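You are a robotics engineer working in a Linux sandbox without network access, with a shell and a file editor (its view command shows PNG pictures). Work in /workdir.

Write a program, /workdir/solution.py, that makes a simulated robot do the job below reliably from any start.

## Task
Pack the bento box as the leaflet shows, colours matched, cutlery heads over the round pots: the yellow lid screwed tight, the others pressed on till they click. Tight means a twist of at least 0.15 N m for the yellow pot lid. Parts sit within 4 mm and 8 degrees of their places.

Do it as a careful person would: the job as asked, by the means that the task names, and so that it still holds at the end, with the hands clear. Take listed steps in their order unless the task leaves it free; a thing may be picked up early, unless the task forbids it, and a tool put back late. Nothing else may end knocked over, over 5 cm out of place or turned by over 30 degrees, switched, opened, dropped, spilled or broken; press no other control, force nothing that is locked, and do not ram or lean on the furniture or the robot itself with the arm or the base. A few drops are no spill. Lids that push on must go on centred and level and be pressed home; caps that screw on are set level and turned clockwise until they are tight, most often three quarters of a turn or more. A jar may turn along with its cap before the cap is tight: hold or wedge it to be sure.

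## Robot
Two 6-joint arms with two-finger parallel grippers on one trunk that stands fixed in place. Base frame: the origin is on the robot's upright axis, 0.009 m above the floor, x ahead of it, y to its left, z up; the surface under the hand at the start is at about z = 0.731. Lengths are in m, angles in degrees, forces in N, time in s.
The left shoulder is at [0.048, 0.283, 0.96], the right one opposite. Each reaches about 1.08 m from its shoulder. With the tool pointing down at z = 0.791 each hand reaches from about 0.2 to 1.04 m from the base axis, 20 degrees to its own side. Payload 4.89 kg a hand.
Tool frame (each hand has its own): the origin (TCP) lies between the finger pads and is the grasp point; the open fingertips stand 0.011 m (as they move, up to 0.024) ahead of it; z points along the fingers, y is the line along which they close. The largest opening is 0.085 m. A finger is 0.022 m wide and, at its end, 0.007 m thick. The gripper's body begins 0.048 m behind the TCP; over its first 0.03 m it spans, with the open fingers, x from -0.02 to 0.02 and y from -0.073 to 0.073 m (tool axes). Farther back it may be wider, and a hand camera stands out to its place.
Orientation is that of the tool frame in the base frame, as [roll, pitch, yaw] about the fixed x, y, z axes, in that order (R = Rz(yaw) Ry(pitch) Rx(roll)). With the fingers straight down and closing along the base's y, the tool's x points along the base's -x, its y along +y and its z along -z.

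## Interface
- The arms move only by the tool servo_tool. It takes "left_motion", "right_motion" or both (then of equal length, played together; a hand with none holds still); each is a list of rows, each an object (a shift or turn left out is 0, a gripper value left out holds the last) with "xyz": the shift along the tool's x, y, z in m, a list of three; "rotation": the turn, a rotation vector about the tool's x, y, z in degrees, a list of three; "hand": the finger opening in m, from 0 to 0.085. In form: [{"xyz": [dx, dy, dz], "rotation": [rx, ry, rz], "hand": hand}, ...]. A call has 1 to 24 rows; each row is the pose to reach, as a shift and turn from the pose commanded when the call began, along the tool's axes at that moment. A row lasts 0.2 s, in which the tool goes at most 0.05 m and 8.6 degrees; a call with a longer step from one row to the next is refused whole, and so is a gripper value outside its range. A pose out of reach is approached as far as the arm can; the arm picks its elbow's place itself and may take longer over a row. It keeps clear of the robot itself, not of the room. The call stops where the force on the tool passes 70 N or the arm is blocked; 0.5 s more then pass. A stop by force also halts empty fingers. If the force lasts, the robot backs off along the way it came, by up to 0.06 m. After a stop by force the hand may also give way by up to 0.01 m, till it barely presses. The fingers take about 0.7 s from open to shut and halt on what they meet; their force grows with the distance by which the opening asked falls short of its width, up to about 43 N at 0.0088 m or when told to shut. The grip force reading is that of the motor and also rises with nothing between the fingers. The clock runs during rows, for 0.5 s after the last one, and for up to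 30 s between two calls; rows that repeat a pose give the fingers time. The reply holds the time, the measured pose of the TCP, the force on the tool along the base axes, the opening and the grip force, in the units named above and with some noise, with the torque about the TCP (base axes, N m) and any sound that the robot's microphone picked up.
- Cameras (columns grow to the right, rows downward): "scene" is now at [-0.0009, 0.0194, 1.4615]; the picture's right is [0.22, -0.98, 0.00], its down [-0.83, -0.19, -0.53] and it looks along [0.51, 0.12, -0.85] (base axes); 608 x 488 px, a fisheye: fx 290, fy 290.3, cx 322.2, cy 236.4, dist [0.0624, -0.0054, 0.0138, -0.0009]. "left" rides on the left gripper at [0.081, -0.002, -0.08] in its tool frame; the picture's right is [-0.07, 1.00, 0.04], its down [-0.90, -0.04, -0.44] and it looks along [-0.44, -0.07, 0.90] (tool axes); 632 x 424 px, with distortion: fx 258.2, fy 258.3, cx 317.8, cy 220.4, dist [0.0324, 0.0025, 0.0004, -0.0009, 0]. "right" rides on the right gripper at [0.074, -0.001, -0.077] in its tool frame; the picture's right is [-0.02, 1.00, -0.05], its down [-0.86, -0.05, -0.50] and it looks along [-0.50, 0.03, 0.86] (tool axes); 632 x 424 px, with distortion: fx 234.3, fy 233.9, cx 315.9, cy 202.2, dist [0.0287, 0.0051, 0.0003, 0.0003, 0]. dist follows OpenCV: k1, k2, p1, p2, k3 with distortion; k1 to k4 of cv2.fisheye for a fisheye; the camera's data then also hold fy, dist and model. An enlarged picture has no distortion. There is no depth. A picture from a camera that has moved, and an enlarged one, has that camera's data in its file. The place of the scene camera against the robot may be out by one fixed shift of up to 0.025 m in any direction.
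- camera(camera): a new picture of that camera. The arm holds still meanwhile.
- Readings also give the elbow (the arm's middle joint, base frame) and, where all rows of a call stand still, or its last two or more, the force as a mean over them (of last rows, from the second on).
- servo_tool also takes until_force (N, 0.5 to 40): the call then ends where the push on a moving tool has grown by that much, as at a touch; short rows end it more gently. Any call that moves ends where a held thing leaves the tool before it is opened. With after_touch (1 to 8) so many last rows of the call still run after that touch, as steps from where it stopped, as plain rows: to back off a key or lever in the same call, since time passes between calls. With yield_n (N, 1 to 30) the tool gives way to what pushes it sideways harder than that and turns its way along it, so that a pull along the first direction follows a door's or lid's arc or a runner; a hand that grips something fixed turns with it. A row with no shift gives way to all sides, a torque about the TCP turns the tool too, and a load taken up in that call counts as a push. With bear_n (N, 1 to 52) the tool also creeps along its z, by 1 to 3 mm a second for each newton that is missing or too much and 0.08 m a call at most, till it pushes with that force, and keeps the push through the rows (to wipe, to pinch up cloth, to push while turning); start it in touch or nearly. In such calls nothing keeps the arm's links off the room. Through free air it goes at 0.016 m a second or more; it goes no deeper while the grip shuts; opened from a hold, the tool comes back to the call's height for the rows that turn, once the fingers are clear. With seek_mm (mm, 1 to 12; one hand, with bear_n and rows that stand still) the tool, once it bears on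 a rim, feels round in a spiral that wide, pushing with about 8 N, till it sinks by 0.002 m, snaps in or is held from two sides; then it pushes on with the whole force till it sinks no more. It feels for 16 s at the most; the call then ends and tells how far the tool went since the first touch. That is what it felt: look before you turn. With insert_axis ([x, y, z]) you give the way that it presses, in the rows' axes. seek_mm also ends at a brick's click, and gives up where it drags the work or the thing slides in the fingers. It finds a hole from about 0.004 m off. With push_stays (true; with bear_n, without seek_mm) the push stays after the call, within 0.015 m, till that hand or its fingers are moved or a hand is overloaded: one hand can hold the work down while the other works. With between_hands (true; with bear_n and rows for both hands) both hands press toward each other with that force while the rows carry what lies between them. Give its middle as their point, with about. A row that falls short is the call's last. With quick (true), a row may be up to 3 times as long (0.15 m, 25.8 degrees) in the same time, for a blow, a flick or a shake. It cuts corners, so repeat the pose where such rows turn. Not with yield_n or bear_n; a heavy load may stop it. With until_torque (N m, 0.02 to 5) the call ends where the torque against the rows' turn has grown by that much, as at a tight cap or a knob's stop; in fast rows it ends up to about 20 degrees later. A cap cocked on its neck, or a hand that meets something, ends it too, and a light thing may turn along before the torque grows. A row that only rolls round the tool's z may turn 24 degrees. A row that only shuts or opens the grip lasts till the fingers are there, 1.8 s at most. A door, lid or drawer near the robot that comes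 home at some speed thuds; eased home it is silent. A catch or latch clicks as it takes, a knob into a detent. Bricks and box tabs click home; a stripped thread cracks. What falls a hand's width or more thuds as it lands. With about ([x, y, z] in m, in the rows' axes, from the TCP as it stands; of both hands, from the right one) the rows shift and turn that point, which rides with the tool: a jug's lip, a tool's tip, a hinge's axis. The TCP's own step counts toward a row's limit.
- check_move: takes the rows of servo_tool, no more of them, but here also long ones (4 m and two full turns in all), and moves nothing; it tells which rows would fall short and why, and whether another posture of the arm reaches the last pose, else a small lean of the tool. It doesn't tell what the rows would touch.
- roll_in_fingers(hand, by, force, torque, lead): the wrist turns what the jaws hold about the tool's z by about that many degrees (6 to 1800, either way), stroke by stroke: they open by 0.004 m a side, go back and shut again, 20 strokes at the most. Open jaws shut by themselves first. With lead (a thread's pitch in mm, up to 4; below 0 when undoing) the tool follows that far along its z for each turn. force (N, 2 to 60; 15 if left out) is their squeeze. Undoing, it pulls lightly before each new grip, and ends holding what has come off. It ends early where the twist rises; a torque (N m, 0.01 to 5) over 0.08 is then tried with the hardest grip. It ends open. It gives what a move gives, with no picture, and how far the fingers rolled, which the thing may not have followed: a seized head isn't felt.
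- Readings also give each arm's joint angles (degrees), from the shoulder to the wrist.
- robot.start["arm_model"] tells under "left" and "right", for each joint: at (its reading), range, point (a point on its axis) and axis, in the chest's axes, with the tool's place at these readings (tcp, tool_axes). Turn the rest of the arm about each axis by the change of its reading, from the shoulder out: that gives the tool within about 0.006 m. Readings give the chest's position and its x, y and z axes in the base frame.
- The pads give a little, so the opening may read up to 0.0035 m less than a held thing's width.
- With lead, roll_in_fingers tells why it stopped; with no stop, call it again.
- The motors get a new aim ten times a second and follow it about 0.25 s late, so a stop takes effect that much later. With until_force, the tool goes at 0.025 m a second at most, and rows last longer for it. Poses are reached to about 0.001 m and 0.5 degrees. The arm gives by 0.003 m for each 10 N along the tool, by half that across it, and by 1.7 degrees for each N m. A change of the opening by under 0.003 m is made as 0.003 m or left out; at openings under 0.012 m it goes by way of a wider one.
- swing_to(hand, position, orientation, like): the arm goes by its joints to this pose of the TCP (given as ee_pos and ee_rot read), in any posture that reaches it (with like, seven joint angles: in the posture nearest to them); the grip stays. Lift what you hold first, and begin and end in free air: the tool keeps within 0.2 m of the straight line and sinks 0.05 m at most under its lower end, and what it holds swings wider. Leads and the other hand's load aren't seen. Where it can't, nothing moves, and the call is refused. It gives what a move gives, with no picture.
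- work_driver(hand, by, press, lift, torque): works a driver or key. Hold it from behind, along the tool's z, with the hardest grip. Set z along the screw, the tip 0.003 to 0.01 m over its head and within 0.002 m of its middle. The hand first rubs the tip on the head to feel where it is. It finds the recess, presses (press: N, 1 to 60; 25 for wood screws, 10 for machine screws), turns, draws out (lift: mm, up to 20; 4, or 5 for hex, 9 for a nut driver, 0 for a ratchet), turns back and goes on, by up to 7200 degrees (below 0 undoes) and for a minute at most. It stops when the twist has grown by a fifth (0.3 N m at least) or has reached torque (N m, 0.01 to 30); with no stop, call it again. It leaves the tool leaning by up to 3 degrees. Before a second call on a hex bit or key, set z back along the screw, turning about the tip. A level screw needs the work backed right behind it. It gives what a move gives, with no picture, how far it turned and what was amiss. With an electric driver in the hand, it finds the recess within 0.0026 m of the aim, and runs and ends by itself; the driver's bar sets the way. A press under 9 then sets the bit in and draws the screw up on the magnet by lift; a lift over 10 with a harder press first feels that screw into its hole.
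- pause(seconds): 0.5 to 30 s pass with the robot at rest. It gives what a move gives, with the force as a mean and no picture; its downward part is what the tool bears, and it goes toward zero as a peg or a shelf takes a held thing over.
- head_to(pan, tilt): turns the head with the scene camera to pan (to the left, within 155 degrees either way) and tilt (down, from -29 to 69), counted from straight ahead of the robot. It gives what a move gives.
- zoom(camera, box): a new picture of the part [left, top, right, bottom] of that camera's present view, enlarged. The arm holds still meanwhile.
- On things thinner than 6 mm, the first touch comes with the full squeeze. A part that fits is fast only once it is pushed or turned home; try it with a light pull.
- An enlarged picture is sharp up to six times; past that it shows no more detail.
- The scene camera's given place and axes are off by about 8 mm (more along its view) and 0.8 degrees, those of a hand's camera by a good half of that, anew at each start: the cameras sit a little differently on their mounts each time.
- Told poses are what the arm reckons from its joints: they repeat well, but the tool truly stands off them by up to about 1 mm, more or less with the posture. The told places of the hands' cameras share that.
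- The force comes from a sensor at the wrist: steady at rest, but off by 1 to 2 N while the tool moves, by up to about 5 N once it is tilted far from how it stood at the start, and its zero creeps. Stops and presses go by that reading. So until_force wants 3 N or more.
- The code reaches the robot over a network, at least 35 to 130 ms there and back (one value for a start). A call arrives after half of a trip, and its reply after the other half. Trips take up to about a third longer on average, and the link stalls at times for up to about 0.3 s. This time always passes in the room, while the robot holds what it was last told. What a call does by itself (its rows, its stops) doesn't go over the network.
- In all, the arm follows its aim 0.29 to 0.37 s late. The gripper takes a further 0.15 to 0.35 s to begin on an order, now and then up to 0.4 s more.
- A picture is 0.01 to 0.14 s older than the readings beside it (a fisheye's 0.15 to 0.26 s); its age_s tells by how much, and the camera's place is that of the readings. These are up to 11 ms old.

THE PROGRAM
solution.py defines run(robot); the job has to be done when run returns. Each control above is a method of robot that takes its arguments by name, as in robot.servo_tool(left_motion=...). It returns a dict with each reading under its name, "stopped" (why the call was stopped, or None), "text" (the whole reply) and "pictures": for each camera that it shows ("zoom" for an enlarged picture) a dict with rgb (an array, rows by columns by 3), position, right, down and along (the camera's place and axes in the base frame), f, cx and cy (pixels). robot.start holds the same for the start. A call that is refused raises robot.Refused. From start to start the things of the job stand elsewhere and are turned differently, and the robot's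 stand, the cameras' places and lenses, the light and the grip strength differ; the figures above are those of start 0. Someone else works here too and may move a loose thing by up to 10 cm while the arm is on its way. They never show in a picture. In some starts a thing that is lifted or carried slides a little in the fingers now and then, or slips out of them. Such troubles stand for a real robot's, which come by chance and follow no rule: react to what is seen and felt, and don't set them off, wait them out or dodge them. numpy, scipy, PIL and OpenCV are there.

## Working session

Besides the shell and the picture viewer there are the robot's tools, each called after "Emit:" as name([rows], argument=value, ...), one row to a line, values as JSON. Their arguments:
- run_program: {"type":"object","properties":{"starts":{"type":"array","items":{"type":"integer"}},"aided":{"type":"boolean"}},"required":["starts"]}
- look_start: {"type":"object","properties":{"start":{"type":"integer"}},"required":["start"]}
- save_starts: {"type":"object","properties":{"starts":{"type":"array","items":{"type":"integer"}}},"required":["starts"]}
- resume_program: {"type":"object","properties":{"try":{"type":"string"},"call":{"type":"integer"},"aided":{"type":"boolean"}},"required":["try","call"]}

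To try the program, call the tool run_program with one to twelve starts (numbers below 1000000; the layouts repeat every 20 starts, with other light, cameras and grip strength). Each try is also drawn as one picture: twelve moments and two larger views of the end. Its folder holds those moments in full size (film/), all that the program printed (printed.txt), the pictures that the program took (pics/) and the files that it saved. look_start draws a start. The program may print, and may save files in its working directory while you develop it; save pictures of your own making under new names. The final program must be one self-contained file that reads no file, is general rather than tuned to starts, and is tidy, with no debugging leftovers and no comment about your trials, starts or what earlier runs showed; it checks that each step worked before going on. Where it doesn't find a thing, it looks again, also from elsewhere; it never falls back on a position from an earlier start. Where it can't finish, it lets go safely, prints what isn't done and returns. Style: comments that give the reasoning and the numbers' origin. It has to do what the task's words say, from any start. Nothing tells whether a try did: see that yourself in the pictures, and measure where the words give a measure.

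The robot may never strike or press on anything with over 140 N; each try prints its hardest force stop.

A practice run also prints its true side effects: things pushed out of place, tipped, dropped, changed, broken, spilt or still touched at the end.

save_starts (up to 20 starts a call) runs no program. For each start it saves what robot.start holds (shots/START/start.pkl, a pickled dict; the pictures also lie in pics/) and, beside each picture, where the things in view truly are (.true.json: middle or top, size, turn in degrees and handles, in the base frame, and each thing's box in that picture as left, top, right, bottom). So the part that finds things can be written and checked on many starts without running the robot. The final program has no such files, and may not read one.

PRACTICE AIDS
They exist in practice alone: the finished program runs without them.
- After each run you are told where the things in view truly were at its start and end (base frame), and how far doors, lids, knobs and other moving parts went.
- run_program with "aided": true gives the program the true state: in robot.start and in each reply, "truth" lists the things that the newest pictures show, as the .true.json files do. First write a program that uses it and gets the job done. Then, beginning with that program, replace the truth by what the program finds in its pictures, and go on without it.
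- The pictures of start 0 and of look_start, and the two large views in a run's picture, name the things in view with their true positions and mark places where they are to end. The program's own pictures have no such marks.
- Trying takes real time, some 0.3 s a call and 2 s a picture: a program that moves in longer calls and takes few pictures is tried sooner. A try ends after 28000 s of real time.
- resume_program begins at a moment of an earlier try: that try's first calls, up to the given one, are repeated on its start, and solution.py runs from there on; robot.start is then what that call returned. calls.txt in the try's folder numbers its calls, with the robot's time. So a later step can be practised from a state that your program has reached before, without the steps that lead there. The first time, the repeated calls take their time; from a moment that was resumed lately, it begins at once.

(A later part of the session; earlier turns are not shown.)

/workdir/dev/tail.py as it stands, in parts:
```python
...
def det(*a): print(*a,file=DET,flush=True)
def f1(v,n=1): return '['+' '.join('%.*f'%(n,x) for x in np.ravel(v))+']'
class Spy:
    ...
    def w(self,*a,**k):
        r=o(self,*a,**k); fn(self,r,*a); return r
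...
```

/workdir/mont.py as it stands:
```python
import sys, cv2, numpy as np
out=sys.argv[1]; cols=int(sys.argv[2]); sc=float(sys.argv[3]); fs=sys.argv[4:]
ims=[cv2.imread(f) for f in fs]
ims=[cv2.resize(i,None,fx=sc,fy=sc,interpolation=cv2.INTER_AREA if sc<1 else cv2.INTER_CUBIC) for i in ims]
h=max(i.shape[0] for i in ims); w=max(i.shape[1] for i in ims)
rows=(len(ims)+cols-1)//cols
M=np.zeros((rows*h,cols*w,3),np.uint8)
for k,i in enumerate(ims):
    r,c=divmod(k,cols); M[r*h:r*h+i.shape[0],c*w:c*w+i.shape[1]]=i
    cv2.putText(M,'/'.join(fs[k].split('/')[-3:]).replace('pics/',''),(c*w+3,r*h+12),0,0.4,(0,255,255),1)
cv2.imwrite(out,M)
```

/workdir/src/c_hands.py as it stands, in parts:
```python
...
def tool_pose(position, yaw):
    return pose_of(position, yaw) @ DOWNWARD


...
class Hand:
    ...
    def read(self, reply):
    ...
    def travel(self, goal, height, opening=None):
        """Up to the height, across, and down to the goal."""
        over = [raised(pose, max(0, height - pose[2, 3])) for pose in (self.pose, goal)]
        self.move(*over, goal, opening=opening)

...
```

Emit:
resume_program(try="008_start0", call=41, aided=true)

```text
start 0: the program ran to its end; ended at 237 s after 90 calls; force stops 0; side effects: bento divider1 is still touched; picture: runs/009_start0/film.png
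truly, at the start (base frame, m): bento box middle [0.504, 0.025, 0.769], turned -91.0 degrees; ice pack middle [0.371, -0.044, 0.754], turned 178.0 degrees; divider middle [0.541, -0.193, 0.76], turned 81.0 degrees; divider middle [0.578, -0.199, 0.76], turned 81.0 degrees; lettuce tub middle [0.671, -0.272, 0.751], turned 143.0 degrees; mince tub middle [0.34, -0.192, 0.751], turned -157.0 degrees; salsa pot middle [0.396, -0.312, 0.751], turned -88.0 degrees; dressing pot middle [0.668, -0.004, 0.751], turned 33.0 degrees; travel fork middle [0.345, 0.497, 0.736], turned -89.0 degrees; travel spoon middle [0.428, 0.261, 0.736], turned -77.0 degrees; cutlery rest middle [0.558, 0.434, 0.739], turned -11.0 degrees; green tub lid middle [0.474, -0.16, 0.737], turned -109.0 degrees; brown tub lid middle [0.717, -0.443, 0.737], turned 179.0 degrees; red pot lid middle [0.502, -0.358, 0.737], turned -173.0 degrees; yellow pot lid middle [0.54, -0.463, 0.737], turned -97.0 degrees; bento lid middle [0.598, 0.269, 0.75], turned 3.0 degrees
truly, at the end (base frame, m): bento box middle [0.504, 0.025, 0.769], turned -91.0 degrees; ice pack middle [0.504, 0.026, 0.758], turned 89.0 degrees; divider middle [0.541, -0.193, 0.76], turned 81.0 degrees; divider middle [0.505, -0.035, 0.84], turned 89.0 degrees; lettuce tub middle [0.671, -0.272, 0.751], turned 143.0 degrees; mince tub middle [0.34, -0.192, 0.751], turned -157.0 degrees; salsa pot middle [0.396, -0.312, 0.751], turned -88.0 degrees; dressing pot middle [0.668, -0.004, 0.751], turned 33.0 degrees; travel fork middle [0.345, 0.497, 0.736], turned -89.0 degrees; travel spoon middle [0.428, 0.261, 0.736], turned -77.0 degrees; cutlery rest middle [0.558, 0.434, 0.739], turned -11.0 degrees; green tub lid middle [0.474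, -0.16, 0.737], turned -109.0 degrees; brown tub lid middle [0.717, -0.443, 0.737], turned 179.0 degrees; red pot lid middle [0.502, -0.358, 0.737], turned -173.0 degrees; yellow pot lid middle [0.54, -0.463, 0.737], turned -97.0 degrees; bento lid middle [0.598, 0.269, 0.75], turned 3.0 degrees
the ice pack is no longer where it was seen
the ice pack is no longer where it was seen
the ice pack is no longer where it was seen
the divider does not go in
Traceback (most recent call last):
  File "solution.py", line 1320, in run
    else: w.pack()
          ~~~~~~^^
  File "solution.py", line 1222, in pack
    self.pack_one()
    ~~~~~~~~~~~~~^^
  File "solution.py", line 1293, in w
    r=o(self,*a,**k); fn(self,r,*a); return r
  File "solution.py", line 1208, in pack_one
    held, goal = self.set_in(hand, name, held)
                 ~~~~~~~~~~~^^^^^^^^^^^^^^^^^^
  File "solution.py", line 1293, in w
    r=o(self,*a,**k); fn(self,r,*a); return r
  File "solution.py", line 1156, in set_in
    raise Setback(f'the {name} does not go in')
<run_path>.Setback: the divider does not go in

left: [['divider', 'divider'], ['lettuce tub', 'mince tub', 'salsa pot', 'dressing pot'], ['green lid', 'brown lid', 'red lid', 'yellow lid'], ['cutlery rest'], ['spoon', 'fork'], ['box lid']] calls 131 cpu 2
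```

```bash
cd /workdir && cat runs/009_start0/detail.txt | grep -v "travel<approach\|move<take" | cut -c1-170; python3 mont.py tmp/a.png 6 0.5 runs/009_start0/dbg/*.jpg
```

```text
    44 search ice pack [0.79 0.59] [370.5 -43.9 731.0] 88.3
    46 search ice pack [0.79 0.64] [370.6 -43.8 730.7] 88.3
== approach ice pack [370.6 -43.8 730.7] 88.3 merit 7.1 room 8.7
48 r feel<take 10 {'until_force': 4.0} p [370.2 -43.8 803.5] [-180.0 0.2 -91.5] F [-0.5 -0.2 0.5] T [0.02 -0.07 0.02] w 36.7/0 
    49 fit take ice pack 0.23 d [0.0 -0.6 -0.0] [0.0 0.0 0.8] at [371.2 -43.8 730.7] 89.1
    52 search ice pack [0.92 0.92 0.72 0.51] [333.1 19.4 730.8] 88.8
53 r move<travel<park<make_room_for 16  p [448.1 -419.5 1052.4] [-179.7 -0.1 179.7] F [-0.8 0.1 -0.3] T [-0.03 -0.10 0.01] w 85.1/0 
    55 search ice pack [0.57 0.35] [332.5 18.9 730.9] 88.9
== approach ice pack [332.5 18.9 730.9] 88.9 merit 8.1 room 25.5
57 l feel<take 10 {'until_force': 4.0} p [332.9 19.1 804.6] [179.9 -0.2 -91.0] F [0.2 -0.1 0.2] T [0.03 0.00 0.02] w 37.5/0 
    58 fit take ice pack 0.44 d [4.0 -0.0 0.4] [0.0 0.0 -0.0] at [332.6 22.9 731.3] 88.8
    60 search ice pack [0.80 0.61] [332.3 19.3 731.2] 88.8
    62 search ice pack [0.80 0.60] [332.4 19.2 731.2] 88.8
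== approach ice pack [332.4 19.2 731.2] 88.8 merit 8.1 room 25.5
64 l feel<take 10 {'until_force': 4.0} p [333.1 19.6 804.1] [180.0 0.1 -91.0] F [0.0 0.0 0.1] T [0.00 -0.01 0.02] w 37.5/0 
    65 fit take ice pack 0.51 d [-2.8 -0.1 0.3] [0.0 0.0 0.0] at [332.4 16.4 731.5] 88.8
    67 search ice pack [0.81 0.61] [332.5 19.4 731.2] 88.8
    69 search ice pack [0.81 0.61] [332.5 19.1 731.1] 88.8
== approach ice pack [332.5 19.1 731.1] 88.8 merit 8.1 room 25.4
71 l feel<take 10 {'until_force': 4.0} p [332.5 18.8 803.7] [179.8 -0.1 -91.0] F [0.5 0.0 0.0] T [0.02 0.04 0.01] w 37.5/0 
    72 fit take ice pack 0.84 d [0.1 0.1 0.0] [0.0 0.0 -0.0] at [332.5 19.2 731.2] 88.8
73 l feel<take 8 {'until_force': 4.0} p [332.4 18.7 780.7] [179.8 -0.1 -91.0] F [0.3 0.1 0.4] T [-0.01 0.05 0.01] w 37.5/0 
74 l fingers<take 2  p [332.3 18.7 780.7] [179.8 -0.1 -91.0] F [0.2 -0.1 0.1] T [-0.09 0.03 0.01] w 25.2/43 
77 l move<travel<sight<set_in 16  p [502.9 24.9 866.9] [179.9 0.4 179.3] F [0.0 0.0 -1.4] T [-0.01 0.00 0.01] w 25.2/43 
    78 fit sight_held ice pack 0.80 d [0.3 -0.3 0.7] [-0.8 -0.3 -0.0] at [504.1 24.3 818.0] -0.9
    79 fit find_box box 0.80 d [0.1 -0.3 -0.5] [0.0 0.0 0.1] at [503.1 24.9 730.6] -90.6
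80 l move<settle<set_in 2  p [502.8 24.7 866.1] [179.0 -0.3 179.3] F [0.2 -0.4 -1.1] T [0.05 0.01 0.01] w 25.2/43 
81 l move<settle<set_in 2  p [502.0 24.7 865.7] [179.1 -0.8 179.9] F [-0.1 -0.4 -1.3] T [0.06 -0.02 0.01] w 25.2/43 
82 l move<settle<set_in 2  p [502.8 24.9 865.3] [179.0 -0.3 179.3] F [-0.2 -0.4 -1.2] T [0.06 -0.05 0.00] w 25.2/43 
83 l feel<set_in 2 {'until_force': 4.0} p [502.8 24.8 859.0] [179.0 -0.3 179.9] F [0.2 0.1 -0.9] T [-0.01 0.02 0.03] w 25.2/43 
84 l feel<set_in 24 {'until_force': 4.0} p [502.6 24.7 822.9] [179.0 -0.3 179.8] F [0.5 -0.3 -1.1] T [-0.01 0.05 -0.02] w 25.2/42 
85 l feel<set_in 24 {'until_force': 4.0} p [502.7 24.3 787.3] [179.0 -0.3 179.3] F [0.4 0.0 -1.2] T [0.01 0.04 0.01] w 25.2/43 
86 l feel<set_in 4 {'until_force': 4.0} p [502.9 25.1 785.0] [179.0 -0.2 179.8] F [-0.3 -0.5 0.6] T [0.01 -0.10 -0.04] w 25.2/43 stopped in row 4 (
== set_in ice pack short 0.8
87 l fingers<let_go 2  p [502.8 25.1 785.1] [179.0 -0.2 179.8] F [0.3 -0.2 0.3] T [0.03 0.04 0.01] w 28.3/0 
88 l move<let_go 5  p [502.5 24.9 800.1] [179.0 -0.1 179.8] F [0.8 0.1 -0.3] T [-0.03 0.09 -0.01] w 28.3/0 
89 l move<let_go 5  p [502.3 25.3 849.5] [179.0 -0.2 179.8] F [0.6 -0.4 -0.6] T [0.05 0.06 0.00] w 28.3/0 
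90 l move<travel<inspect 5  p [533.5 24.4 889.9] [180.0 -0.4 179.8] F [0.2 -0.3 -0.8] T [0.04 0.01 0.01] w 85.1/0 
    91 fit find_box box 0.80 d [-0.3 0.2 -0.5] [0.0 0.0 0.0] at [503.3 25.2 730.6] -90.6
    92 fit inspect ice pack 0.86 d [-0.2 0.6 -1.5] [-0.5 1.2 0.1] at [503.1 25.7 733.8] -0.5
    92 fit inspect ice pack 0.82 d [0.7 0.7 0.0] [0.0 0.0 0.1] at [504.0 25.9 735.3] -0.5
==== state 92 left [['divider', 'divider']] cpu 1
93 l move<travel<park<make_room_for 16  p [450.3 419.7 1050.2] [179.9 0.0 179.8] F [0.1 -0.1 -0.4] T [0.01 -0.01 0.00] w 85.1/0 
    95 search divider [1.00 0.53] [578.2 -198.8 736.5] 80.9
    97 search divider [1.00 0.53 0.00] [578.4 -198.8 736.4] 80.9
== approach divider [578.4 -198.8 736.4] 80.9 merit 8.2 room 12.5
99 r feel<take 8 {'until_force': 4.0} p [577.8 -198.9 811.2] [-179.8 0.0 -99.1] F [-0.7 0.4 -0.2] T [-0.07 -0.09 0.03] w 16.8/0 
    100 fit take divider 1.00 d [0.1 0.3 -0.1] [0.0 0.0 0.0] at [578.1 -198.7 736.3] 80.9
101 r feel<take 8 {'until_force': 4.0} p [578.0 -199.2 788.1] [179.7 -0.2 -99.1] F [-1.0 -0.1 0.0] T [0.01 -0.12 0.03] w 16.8/0 
102 r fingers<take 2  p [577.9 -199.2 788.1] [179.7 -0.2 -99.1] F [-1.1 0.0 -0.1] T [-0.01 -0.15 0.03] w 3.9/39 
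105 r move<travel<sight<set_in 9  p [501.6 -36.8 868.1] [179.8 -0.2 -90.5] F [-0.4 -0.4 -0.2] T [0.06 -0.06 0.00] w 3.9/39 
    106 fit sight_held divider 1.00 d [-0.5 0.8 0.1] [0.2 0.2 -0.1] at [501.3 -36.9 816.5] 89.5
    107 fit find_box box 0.95 d [-0.5 1.9 -1.6] [0.0 0.0 -0.1] at [505.2 25.7 729.5] -90.7
108 r move<settle<set_in 2  p [504.5 -36.2 868.1] [179.8 -0.2 -90.5] F [-1.2 -0.5 -0.1] T [0.07 -0.17 0.00] w 3.9/39 
109 r move<settle<set_in 2  p [505.2 -35.6 869.0] [179.7 0.3 -90.5] F [-0.8 -0.2 -0.3] T [0.02 -0.12 0.00] w 3.9/39 
110 r move<settle<set_in 2  p [505.1 -35.6 869.0] [-179.7 -0.1 -91.1] F [-0.7 0.0 -0.9] T [-0.01 -0.09 -0.01] w 3.9/39 
111 r feel<set_in 3 {'until_force': 4.0} p [504.2 -35.6 859.6] [179.8 -0.2 -90.5] F [-0.7 -0.1 0.4] T [0.02 -0.10 0.00] w 3.9/39 
112 r feel<set_in 24 {'until_force': 4.0} p [504.6 -36.1 831.4] [179.7 0.2 -90.5] F [-0.6 0.2 1.4] T [-0.09 -0.10 0.03] w 3.9/39 stopped in row 23 
113 r move<set_in 6  p [504.2 -35.9 868.7] [179.9 -0.1 -90.5] F [-0.2 0.0 -0.5] T [-0.02 -0.02 -0.01] w 3.9/39 
114 r move<travel<sight<set_in 4  p [505.5 -35.8 868.5] [179.9 -0.1 -90.5] F [-0.5 -0.2 -0.7] T [0.02 -0.07 0.00] w 3.9/39 
    115 fit sight_held divider 1.00 d [0.6 0.2 -0.2] [-0.0 -0.0 -0.0] at [505.1 -35.2 816.7] 89.4
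    116 fit find_box box 0.95 d [-0.2 -0.0 -1.7] [0.0 0.0 0.0] at [505.2 25.9 729.4] -90.6
117 r move<settle<set_in 2  p [504.4 -35.9 868.6] [179.8 0.4 -90.5] F [-0.3 -0.3 -0.6] T [0.04 -0.03 0.00] w 3.9/39 
118 r move<settle<set_in 2  p [504.4 -35.8 868.6] [179.9 -0.1 -90.5] F [-0.3 -0.4 -0.4] T [0.06 -0.04 0.01] w 3.9/39 
119 r move<settle<set_in 2  p [505.5 -36.8 868.6] [179.9 -0.1 -91.0] F [-0.5 -0.3 -0.3] T [0.04 -0.06 0.01] w 3.9/39 
120 r feel<set_in 2 {'until_force': 4.0} p [504.7 -35.8 860.6] [179.9 -0.1 -90.5] F [-0.7 0.6 0.2] T [-0.08 -0.10 0.03] w 3.9/39 
121 r feel<set_in 24 {'until_force': 4.0} p [505.0 -35.6 830.9] [179.9 -0.2 -90.5] F [0.3 -0.1 0.9] T [-0.05 0.02 0.03] w 3.9/39 stopped in row 24 
122 r move<set_in 6  p [504.6 -36.6 868.8] [179.8 0.4 -90.5] F [-0.8 -0.2 -0.6] T [0.01 -0.08 -0.01] w 3.9/39 
123 r move<travel<sight<set_in 4  p [504.6 -36.5 868.7] [179.9 -0.1 -90.5] F [-1.1 -0.2 -0.5] T [0.03 -0.14 0.00] w 3.9/39 
    124 fit sight_held divider 1.00 d [-0.5 0.1 -0.0] [-0.0 -0.1 0.1] at [504.1 -36.4 816.9] 89.5
    125 fit find_box box 0.95 d [0.2 -0.2 -1.6] [0.0 0.0 0.0] at [505.0 25.7 729.5] -90.6
126 r move<settle<set_in 2  p [505.2 -35.4 868.6] [179.9 -0.1 -90.5] F [-1.3 0.2 -0.7] T [-0.03 -0.19 0.00] w 3.9/39 
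127 r move<settle<set_in 2  p [505.2 -35.4 868.6] [179.9 -0.1 -91.0] F [-1.0 0.2 -0.5] T [-0.04 -0.13 0.00] w 3.9/39 
128 r move<settle<set_in 2  p [504.4 -36.6 868.3] [179.9 -0.1 -90.5] F [-0.6 -0.1 0.2] T [-0.01 -0.08 0.00] w 3.9/39 
129 r feel<set_in 2 {'until_force': 4.0} p [504.5 -35.8 861.4] [179.9 -0.1 -90.5] F [-1.1 0.1 0.2] T [-0.03 -0.14 0.01] w 3.9/39 
130 r feel<set_in 24 {'until_force': 4.0} p [504.9 -35.7 831.0] [179.9 -0.1 -90.5] F [-0.8 -0.1 0.2] T [0.00 -0.13 0.03] w 3.9/39 stopped in row 23 
131 r move<set_in 6  p [504.7 -35.7 868.3] [179.9 -0.1 -91.0] F [-0.6 0.1 -1.4] T [-0.01 -0.08 -0.02] w 3.9/39 
```

View /workdir/tmp/a.png

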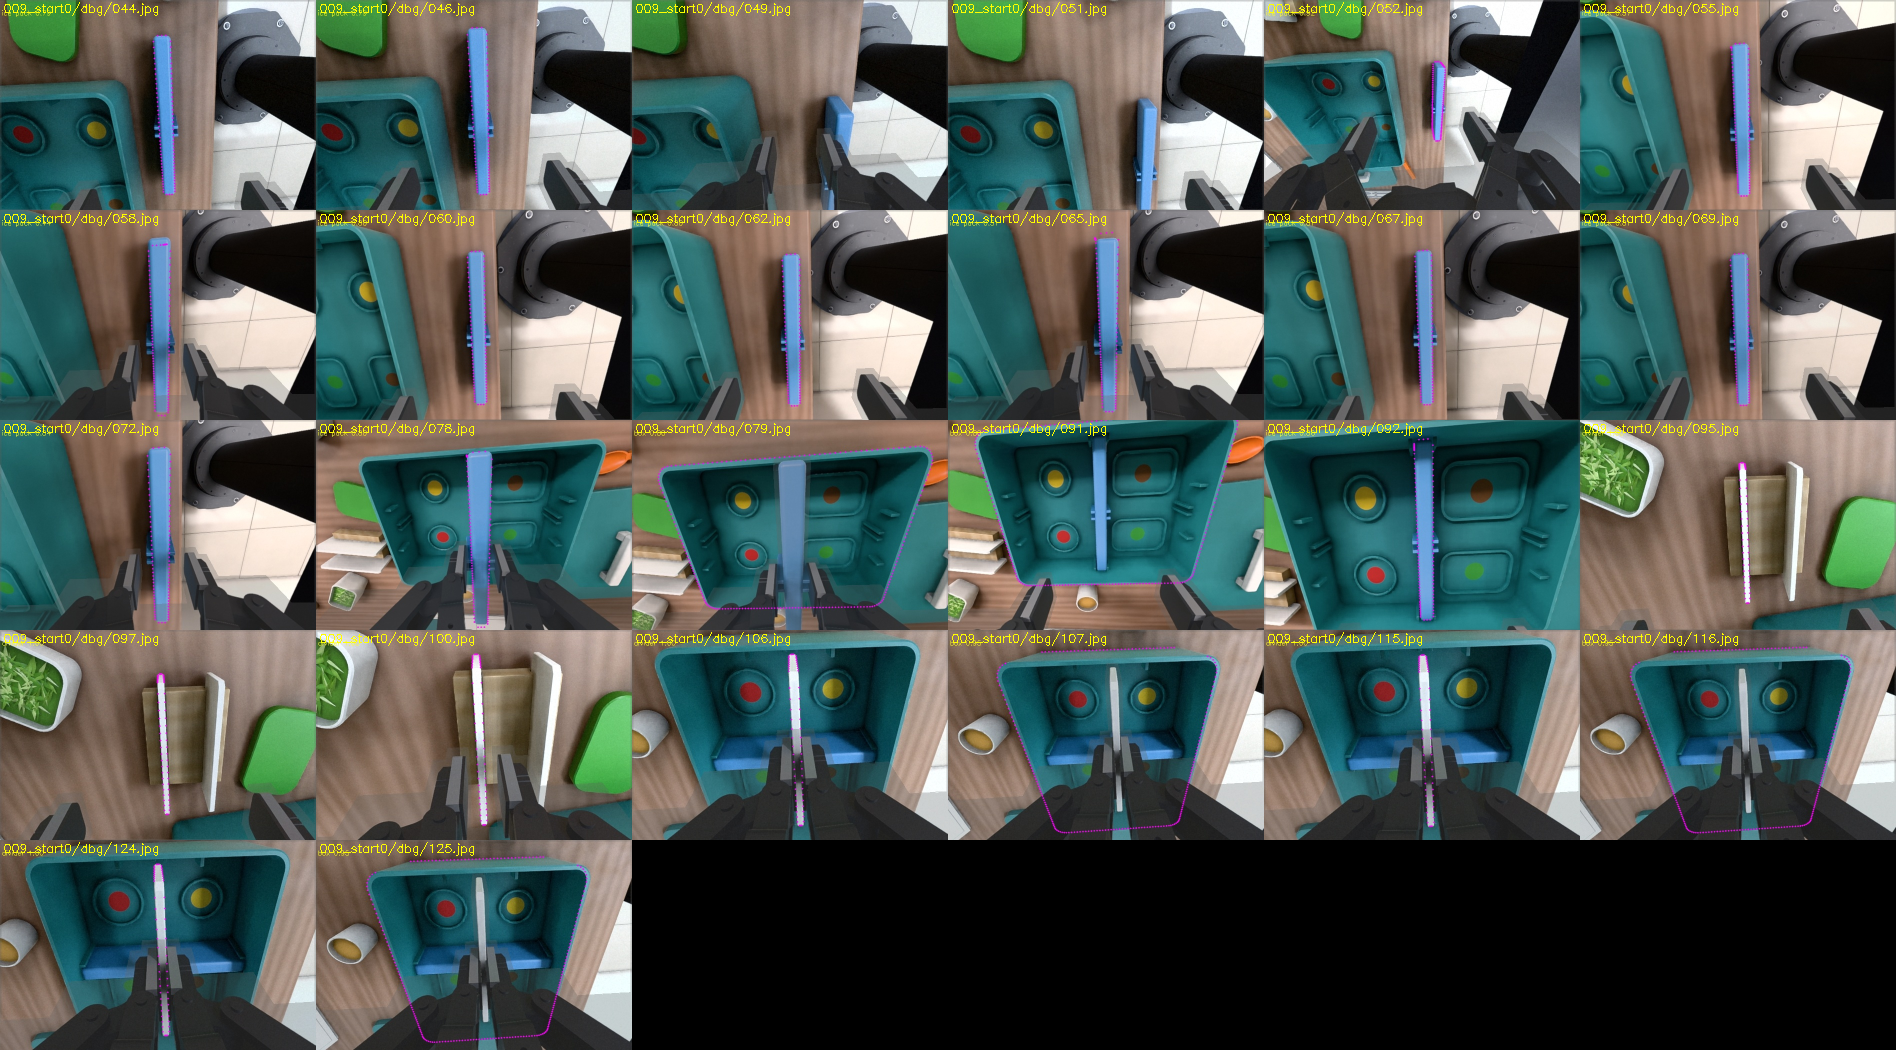

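```bash
cd /workdir && cat > dev/x1.py <<'E'
h=w.hands[1]
h.travel(tool_pose((0.504,-0.036,0.87),89.4),0.9)
def st(tag,row,n=2):
    rep=w.robot.servo_tool(right_motion=[row]*n); h.read(rep)
    det('##',tag,f1(h.position*1000),f1(rep['right_ee_rot']),f1(rep['right_joint angles']))
for k in range(3): st('still',{'xyz':[0,0,0]})
for k in range(8): st('x+.2',{'xyz':[0.0002,0,0]})
for k in range(6): st('x-.2',{'xyz':[-0.0002,0,0]})
for k in range(6): st('y+.2',{'xyz':[0,0.0002,0]})
for k in range(6): st('y-.2',{'xyz':[0,-0.0002,0]})
for k in range(8): st('rz+.1',{'rotation':[0,0,0.1]})
for k in range(8): st('rz-.1',{'rotation':[0,0,-0.1]})
for k in range(8): st('rx+.1',{'rotation':[0.1,0,0]})
for k in range(4): st('long',{'xyz':[0,0,0]},10)
E
echo '{"state":"/workdir/runs/008_start0/state/41.pkl","exec":"/workdir/dev/x1.py"}' > dev/cfg.json
python3 mont.py tmp/a.png 2 1.5 runs/009_start0/dbg/{107,058,079,092}.jpg
```

```text
(no output)
```

Emit:
resume_program(try="008_start0", call=41)

```text
start 0: the program ran to its end; ended at 169 s after 60 calls; force stops 0; side effects: none; picture: runs/010_start0/film.png
truly, at the start (base frame, m): bento box middle [0.504, 0.025, 0.769], turned -91.0 degrees; ice pack middle [0.371, -0.044, 0.754], turned 178.0 degrees; divider middle [0.541, -0.193, 0.76], turned 81.0 degrees; divider middle [0.578, -0.199, 0.76], turned 81.0 degrees; lettuce tub middle [0.671, -0.272, 0.751], turned 143.0 degrees; mince tub middle [0.34, -0.192, 0.751], turned -157.0 degrees; salsa pot middle [0.396, -0.312, 0.751], turned -88.0 degrees; dressing pot middle [0.668, -0.004, 0.751], turned 33.0 degrees; travel fork middle [0.345, 0.497, 0.736], turned -89.0 degrees; travel spoon middle [0.428, 0.261, 0.736], turned -77.0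 degrees; cutlery rest middle [0.558, 0.434, 0.739], turned -11.0 degrees; green tub lid middle [0.474, -0.16, 0.737], turned -109.0 degrees; brown tub lid middle [0.717, -0.443, 0.737], turned 179.0 degrees; red pot lid middle [0.502, -0.358, 0.737], turned -173.0 degrees; yellow pot lid middle [0.54, -0.463, 0.737], turned -97.0 degrees; bento lid middle [0.598, 0.269, 0.75], turned 3.0 degrees
truly, at the end (base frame, m): bento box middle [0.504, 0.025, 0.769], turned -91.0 degrees; ice pack middle [0.371, -0.044, 0.754], turned 178.0 degrees; divider middle [0.541, -0.193, 0.76], turned 81.0 degrees; divider middle [0.578, -0.199, 0.76], turned 81.0 degrees; lettuce tub middle [0.671, -0.272, 0.751], turned 143.0 degrees; mince tub middle [0.34, -0.192, 0.751], turned -157.0 degrees; salsa pot middle [0.396, -0.312, 0.751], turned -88.0 degrees; dressing pot middle [0.668, -0.004, 0.751], turned 33.0 degrees; travel fork middle [0.345, 0.497, 0.736], turned -89.0 degrees; travel spoon middle [0.428, 0.261, 0.736], turned -77.0 degrees; cutlery rest middle [0.558, 0.434, 0.739], turned -11.0 degrees; green tub lid middle [0.474, -0.16, 0.737], turned -109.0 degrees; brown tub lid middle [0.717, -0.443, 0.737], turned 179.0 degrees; red pot lid middle [0.502, -0.358, 0.737], turned -173.0 degrees; yellow pot lid middle [0.54, -0.463, 0.737], turned -97.0 degrees; bento lid middle [0.598, 0.269, 0.75], turned 3.0 degrees
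left: [['ice pack'], ['divider', 'divider'], ['lettuce tub', 'mince tub', 'salsa pot', 'dressing pot'], ['green lid', 'brown lid', 'red lid', 'yellow lid'], ['cutlery rest'], ['spoon', 'fork'], ['box lid']] calls 101 cpu 1
```

```bash
cd /workdir && grep '##' runs/010_start0/detail.txt | cut -c4-
```

```text
still [502.4 -35.5 871.6] [180.0 0.0 -90.6] [27.8 22.2 0.0 105.5 127.7 90.0 -61.7]
still [502.4 -35.5 871.6] [180.0 0.0 -90.6] [27.8 22.2 0.0 105.5 127.7 90.0 -61.7]
still [502.4 -35.5 871.6] [180.0 0.0 -90.6] [27.8 22.2 0.0 105.5 127.7 90.0 -61.7]
x+.2 [502.4 -35.5 871.6] [180.0 0.0 -90.6] [27.8 22.2 0.0 105.5 127.7 90.0 -61.7]
x+.2 [502.4 -35.5 871.6] [180.0 0.0 -90.6] [27.8 22.2 0.0 105.5 127.7 90.0 -61.7]
x+.2 [502.4 -35.5 871.6] [180.0 0.0 -90.6] [27.8 22.2 0.0 105.5 127.7 90.0 -61.7]
x+.2 [502.7 -36.4 871.7] [180.0 0.0 -90.6] [27.7 22.2 0.0 105.6 127.8 90.0 -61.8]
x+.2 [502.6 -36.3 871.7] [180.0 0.0 -90.6] [27.7 22.2 0.0 105.6 127.7 90.0 -61.8]
x+.2 [502.6 -36.3 871.7] [180.0 0.0 -90.6] [27.7 22.2 0.0 105.6 127.8 90.0 -61.8]
x+.2 [502.7 -36.3 871.7] [180.0 0.0 -90.6] [27.7 22.2 0.0 105.6 127.8 90.0 -61.8]
x+.2 [502.6 -36.3 871.7] [180.0 0.0 -90.6] [27.7 22.2 0.0 105.6 127.8 90.0 -61.8]
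x-.2 [502.6 -36.3 871.7] [180.0 0.0 -90.6] [27.7 22.2 0.0 105.6 127.8 90.0 -61.8]
x-.2 [502.6 -36.3 871.7] [180.0 0.0 -90.6] [27.7 22.2 0.0 105.6 127.8 90.0 -61.8]
x-.2 [502.6 -36.3 871.7] [180.0 0.0 -90.6] [27.7 22.2 0.0 105.6 127.7 90.0 -61.8]
x-.2 [502.6 -36.3 871.7] [180.0 0.0 -90.6] [27.7 22.2 0.0 105.6 127.8 90.0 -61.8]
x-.2 [502.7 -36.3 871.7] [180.0 0.0 -90.6] [27.7 22.2 0.0 105.6 127.8 90.0 -61.8]
x-.2 [502.6 -35.1 871.5] [180.0 0.0 -90.6] [27.8 22.2 0.0 105.5 127.7 90.0 -61.7]
y+.2 [502.6 -35.2 871.5] [180.0 0.0 -90.6] [27.8 22.2 0.0 105.5 127.7 90.0 -61.7]
y+.2 [502.6 -35.2 871.5] [180.0 0.0 -90.6] [27.8 22.2 0.0 105.5 127.7 90.0 -61.7]
y+.2 [502.6 -35.2 871.5] [180.0 0.0 -90.6] [27.8 22.2 0.0 105.5 127.7 90.0 -61.7]
y+.2 [502.6 -35.2 871.5] [180.0 0.0 -90.6] [27.8 22.2 0.0 105.5 127.7 90.0 -61.7]
y+.2 [502.6 -35.2 871.5] [180.0 0.0 -90.6] [27.8 22.2 0.0 105.5 127.7 90.0 -61.7]
y+.2 [501.5 -35.6 871.6] [180.0 0.0 -90.6] [27.8 22.1 0.0 105.7 127.8 90.0 -61.6]
y-.2 [501.5 -35.6 871.6] [180.0 0.0 -90.6] [27.8 22.1 0.0 105.7 127.8 90.0 -61.6]
y-.2 [502.6 -35.3 871.6] [180.0 0.0 -90.6] [27.8 22.2 0.0 105.5 127.7 90.0 -61.7]
y-.2 [502.6 -35.3 871.6] [180.0 0.0 -90.6] [27.8 22.2 0.0 105.5 127.7 90.0 -61.7]
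y-.2 [502.6 -35.3 871.6] [180.0 0.0 -90.6] [27.8 22.2 0.0 105.5 127.7 90.0 -61.7]
y-.2 [502.6 -35.3 871.6] [180.0 0.0 -90.6] [27.8 22.2 0.0 105.5 127.7 90.0 -61.7]
y-.2 [502.6 -35.3 871.6] [180.0 0.0 -90.6] [27.8 22.2 0.0 105.5 127.7 90.0 -61.7]
rz+.1 [502.6 -35.3 871.6] [180.0 0.0 -90.6] [27.8 22.2 0.0 105.5 127.7 90.0 -61.7]
rz+.1 [502.6 -35.3 871.6] [180.0 0.0 -90.6] [27.8 22.2 0.0 105.5 127.7 90.0 -61.7]
rz+.1 [502.6 -35.3 871.6] [180.0 0.0 -90.6] [27.8 22.2 0.0 105.5 127.7 90.0 -61.7]
rz+.1 [502.6 -35.3 871.6] [180.0 0.0 -91.1] [27.8 22.2 0.0 105.5 127.7 90.0 -61.1]
rz+.1 [502.6 -35.3 871.6] [180.0 0.0 -91.1] [27.8 22.2 0.0 105.5 127.7 90.0 -61.2]
rz+.1 [502.6 -35.3 871.6] [180.0 0.0 -91.1] [27.8 22.2 0.0 105.5 127.7 90.0 -61.2]
rz+.1 [502.6 -35.3 871.6] [180.0 0.0 -91.1] [27.8 22.2 0.0 105.5 127.7 90.0 -61.2]
rz+.1 [502.6 -35.3 871.6] [180.0 0.0 -91.1] [27.8 22.2 0.0 105.5 127.7 90.0 -61.2]
rz-.1 [502.6 -35.3 871.6] [180.0 0.0 -91.1] [27.8 22.2 0.0 105.5 127.7 90.0 -61.2]
rz-.1 [502.6 -35.3 871.6] [180.0 0.0 -91.1] [27.8 22.2 0.0 105.5 127.7 90.0 -61.2]
rz-.1 [502.6 -35.3 871.6] [180.0 0.0 -91.1] [27.8 22.2 0.0 105.5 127.7 90.0 -61.2]
rz-.1 [502.6 -35.3 871.6] [180.0 0.0 -91.1] [27.8 22.2 0.0 105.5 127.7 90.0 -61.2]
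rz-.1 [502.6 -35.3 871.6] [180.0 0.0 -91.1] [27.8 22.2 0.0 105.5 127.7 90.0 -61.2]
rz-.1 [502.6 -35.3 871.6] [-180.0 0.0 -90.6] [27.8 22.2 0.0 105.5 127.7 90.0 -61.7]
rz-.1 [502.6 -35.3 871.6] [-180.0 0.0 -90.6] [27.8 22.2 0.0 105.5 127.7 90.0 -61.7]
rz-.1 [502.6 -35.3 871.6] [-180.0 0.0 -90.6] [27.8 22.2 0.0 105.5 127.7 90.0 -61.7]
rx+.1 [502.6 -35.3 871.6] [-180.0 0.0 -90.6] [27.8 22.2 0.0 105.5 127.7 90.0 -61.7]
rx+.1 [502.6 -35.3 871.6] [-180.0 0.0 -90.6] [27.8 22.2 0.0 105.5 127.7 90.0 -61.7]
rx+.1 [502.6 -35.3 871.6] [-180.0 0.0 -90.6] [27.8 22.2 0.0 105.5 127.7 90.0 -61.7]
rx+.1 [502.6 -35.3 871.6] [-180.0 0.0 -90.6] [27.8 22.2 0.0 105.5 127.7 90.0 -61.7]
rx+.1 [503.3 -35.4 871.7] [-179.5 0.1 -90.6] [27.8 22.1 0.0 105.8 128.4 90.1 -61.6]
rx+.1 [503.3 -35.4 871.6] [-179.5 0.1 -90.6] [27.8 22.1 0.0 105.8 128.4 90.1 -61.6]
rx+.1 [503.3 -35.4 871.6] [-179.5 0.1 -90.6] [27.8 22.1 0.0 105.8 128.4 90.1 -61.6]
rx+.1 [503.3 -35.4 871.6] [-179.5 0.1 -90.6] [27.8 22.1 0.0 105.8 128.4 90.1 -61.6]
long [503.3 -35.4 871.6] [-179.5 0.1 -90.6] [27.8 22.1 0.0 105.8 128.4 90.1 -61.6]
long [503.3 -35.4 871.6] [-179.5 0.1 -90.6] [27.8 22.1 0.0 105.8 128.4 90.1 -61.6]
long [503.3 -35.4 871.6] [-179.5 0.1 -90.6] [27.8 22.1 0.0 105.8 128.4 90.1 -61.6]
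long [503.3 -35.4 871.6] [-179.5 0.1 -90.6] [27.8 22.1 0.0 105.8 128.4 90.1 -61.6]
```

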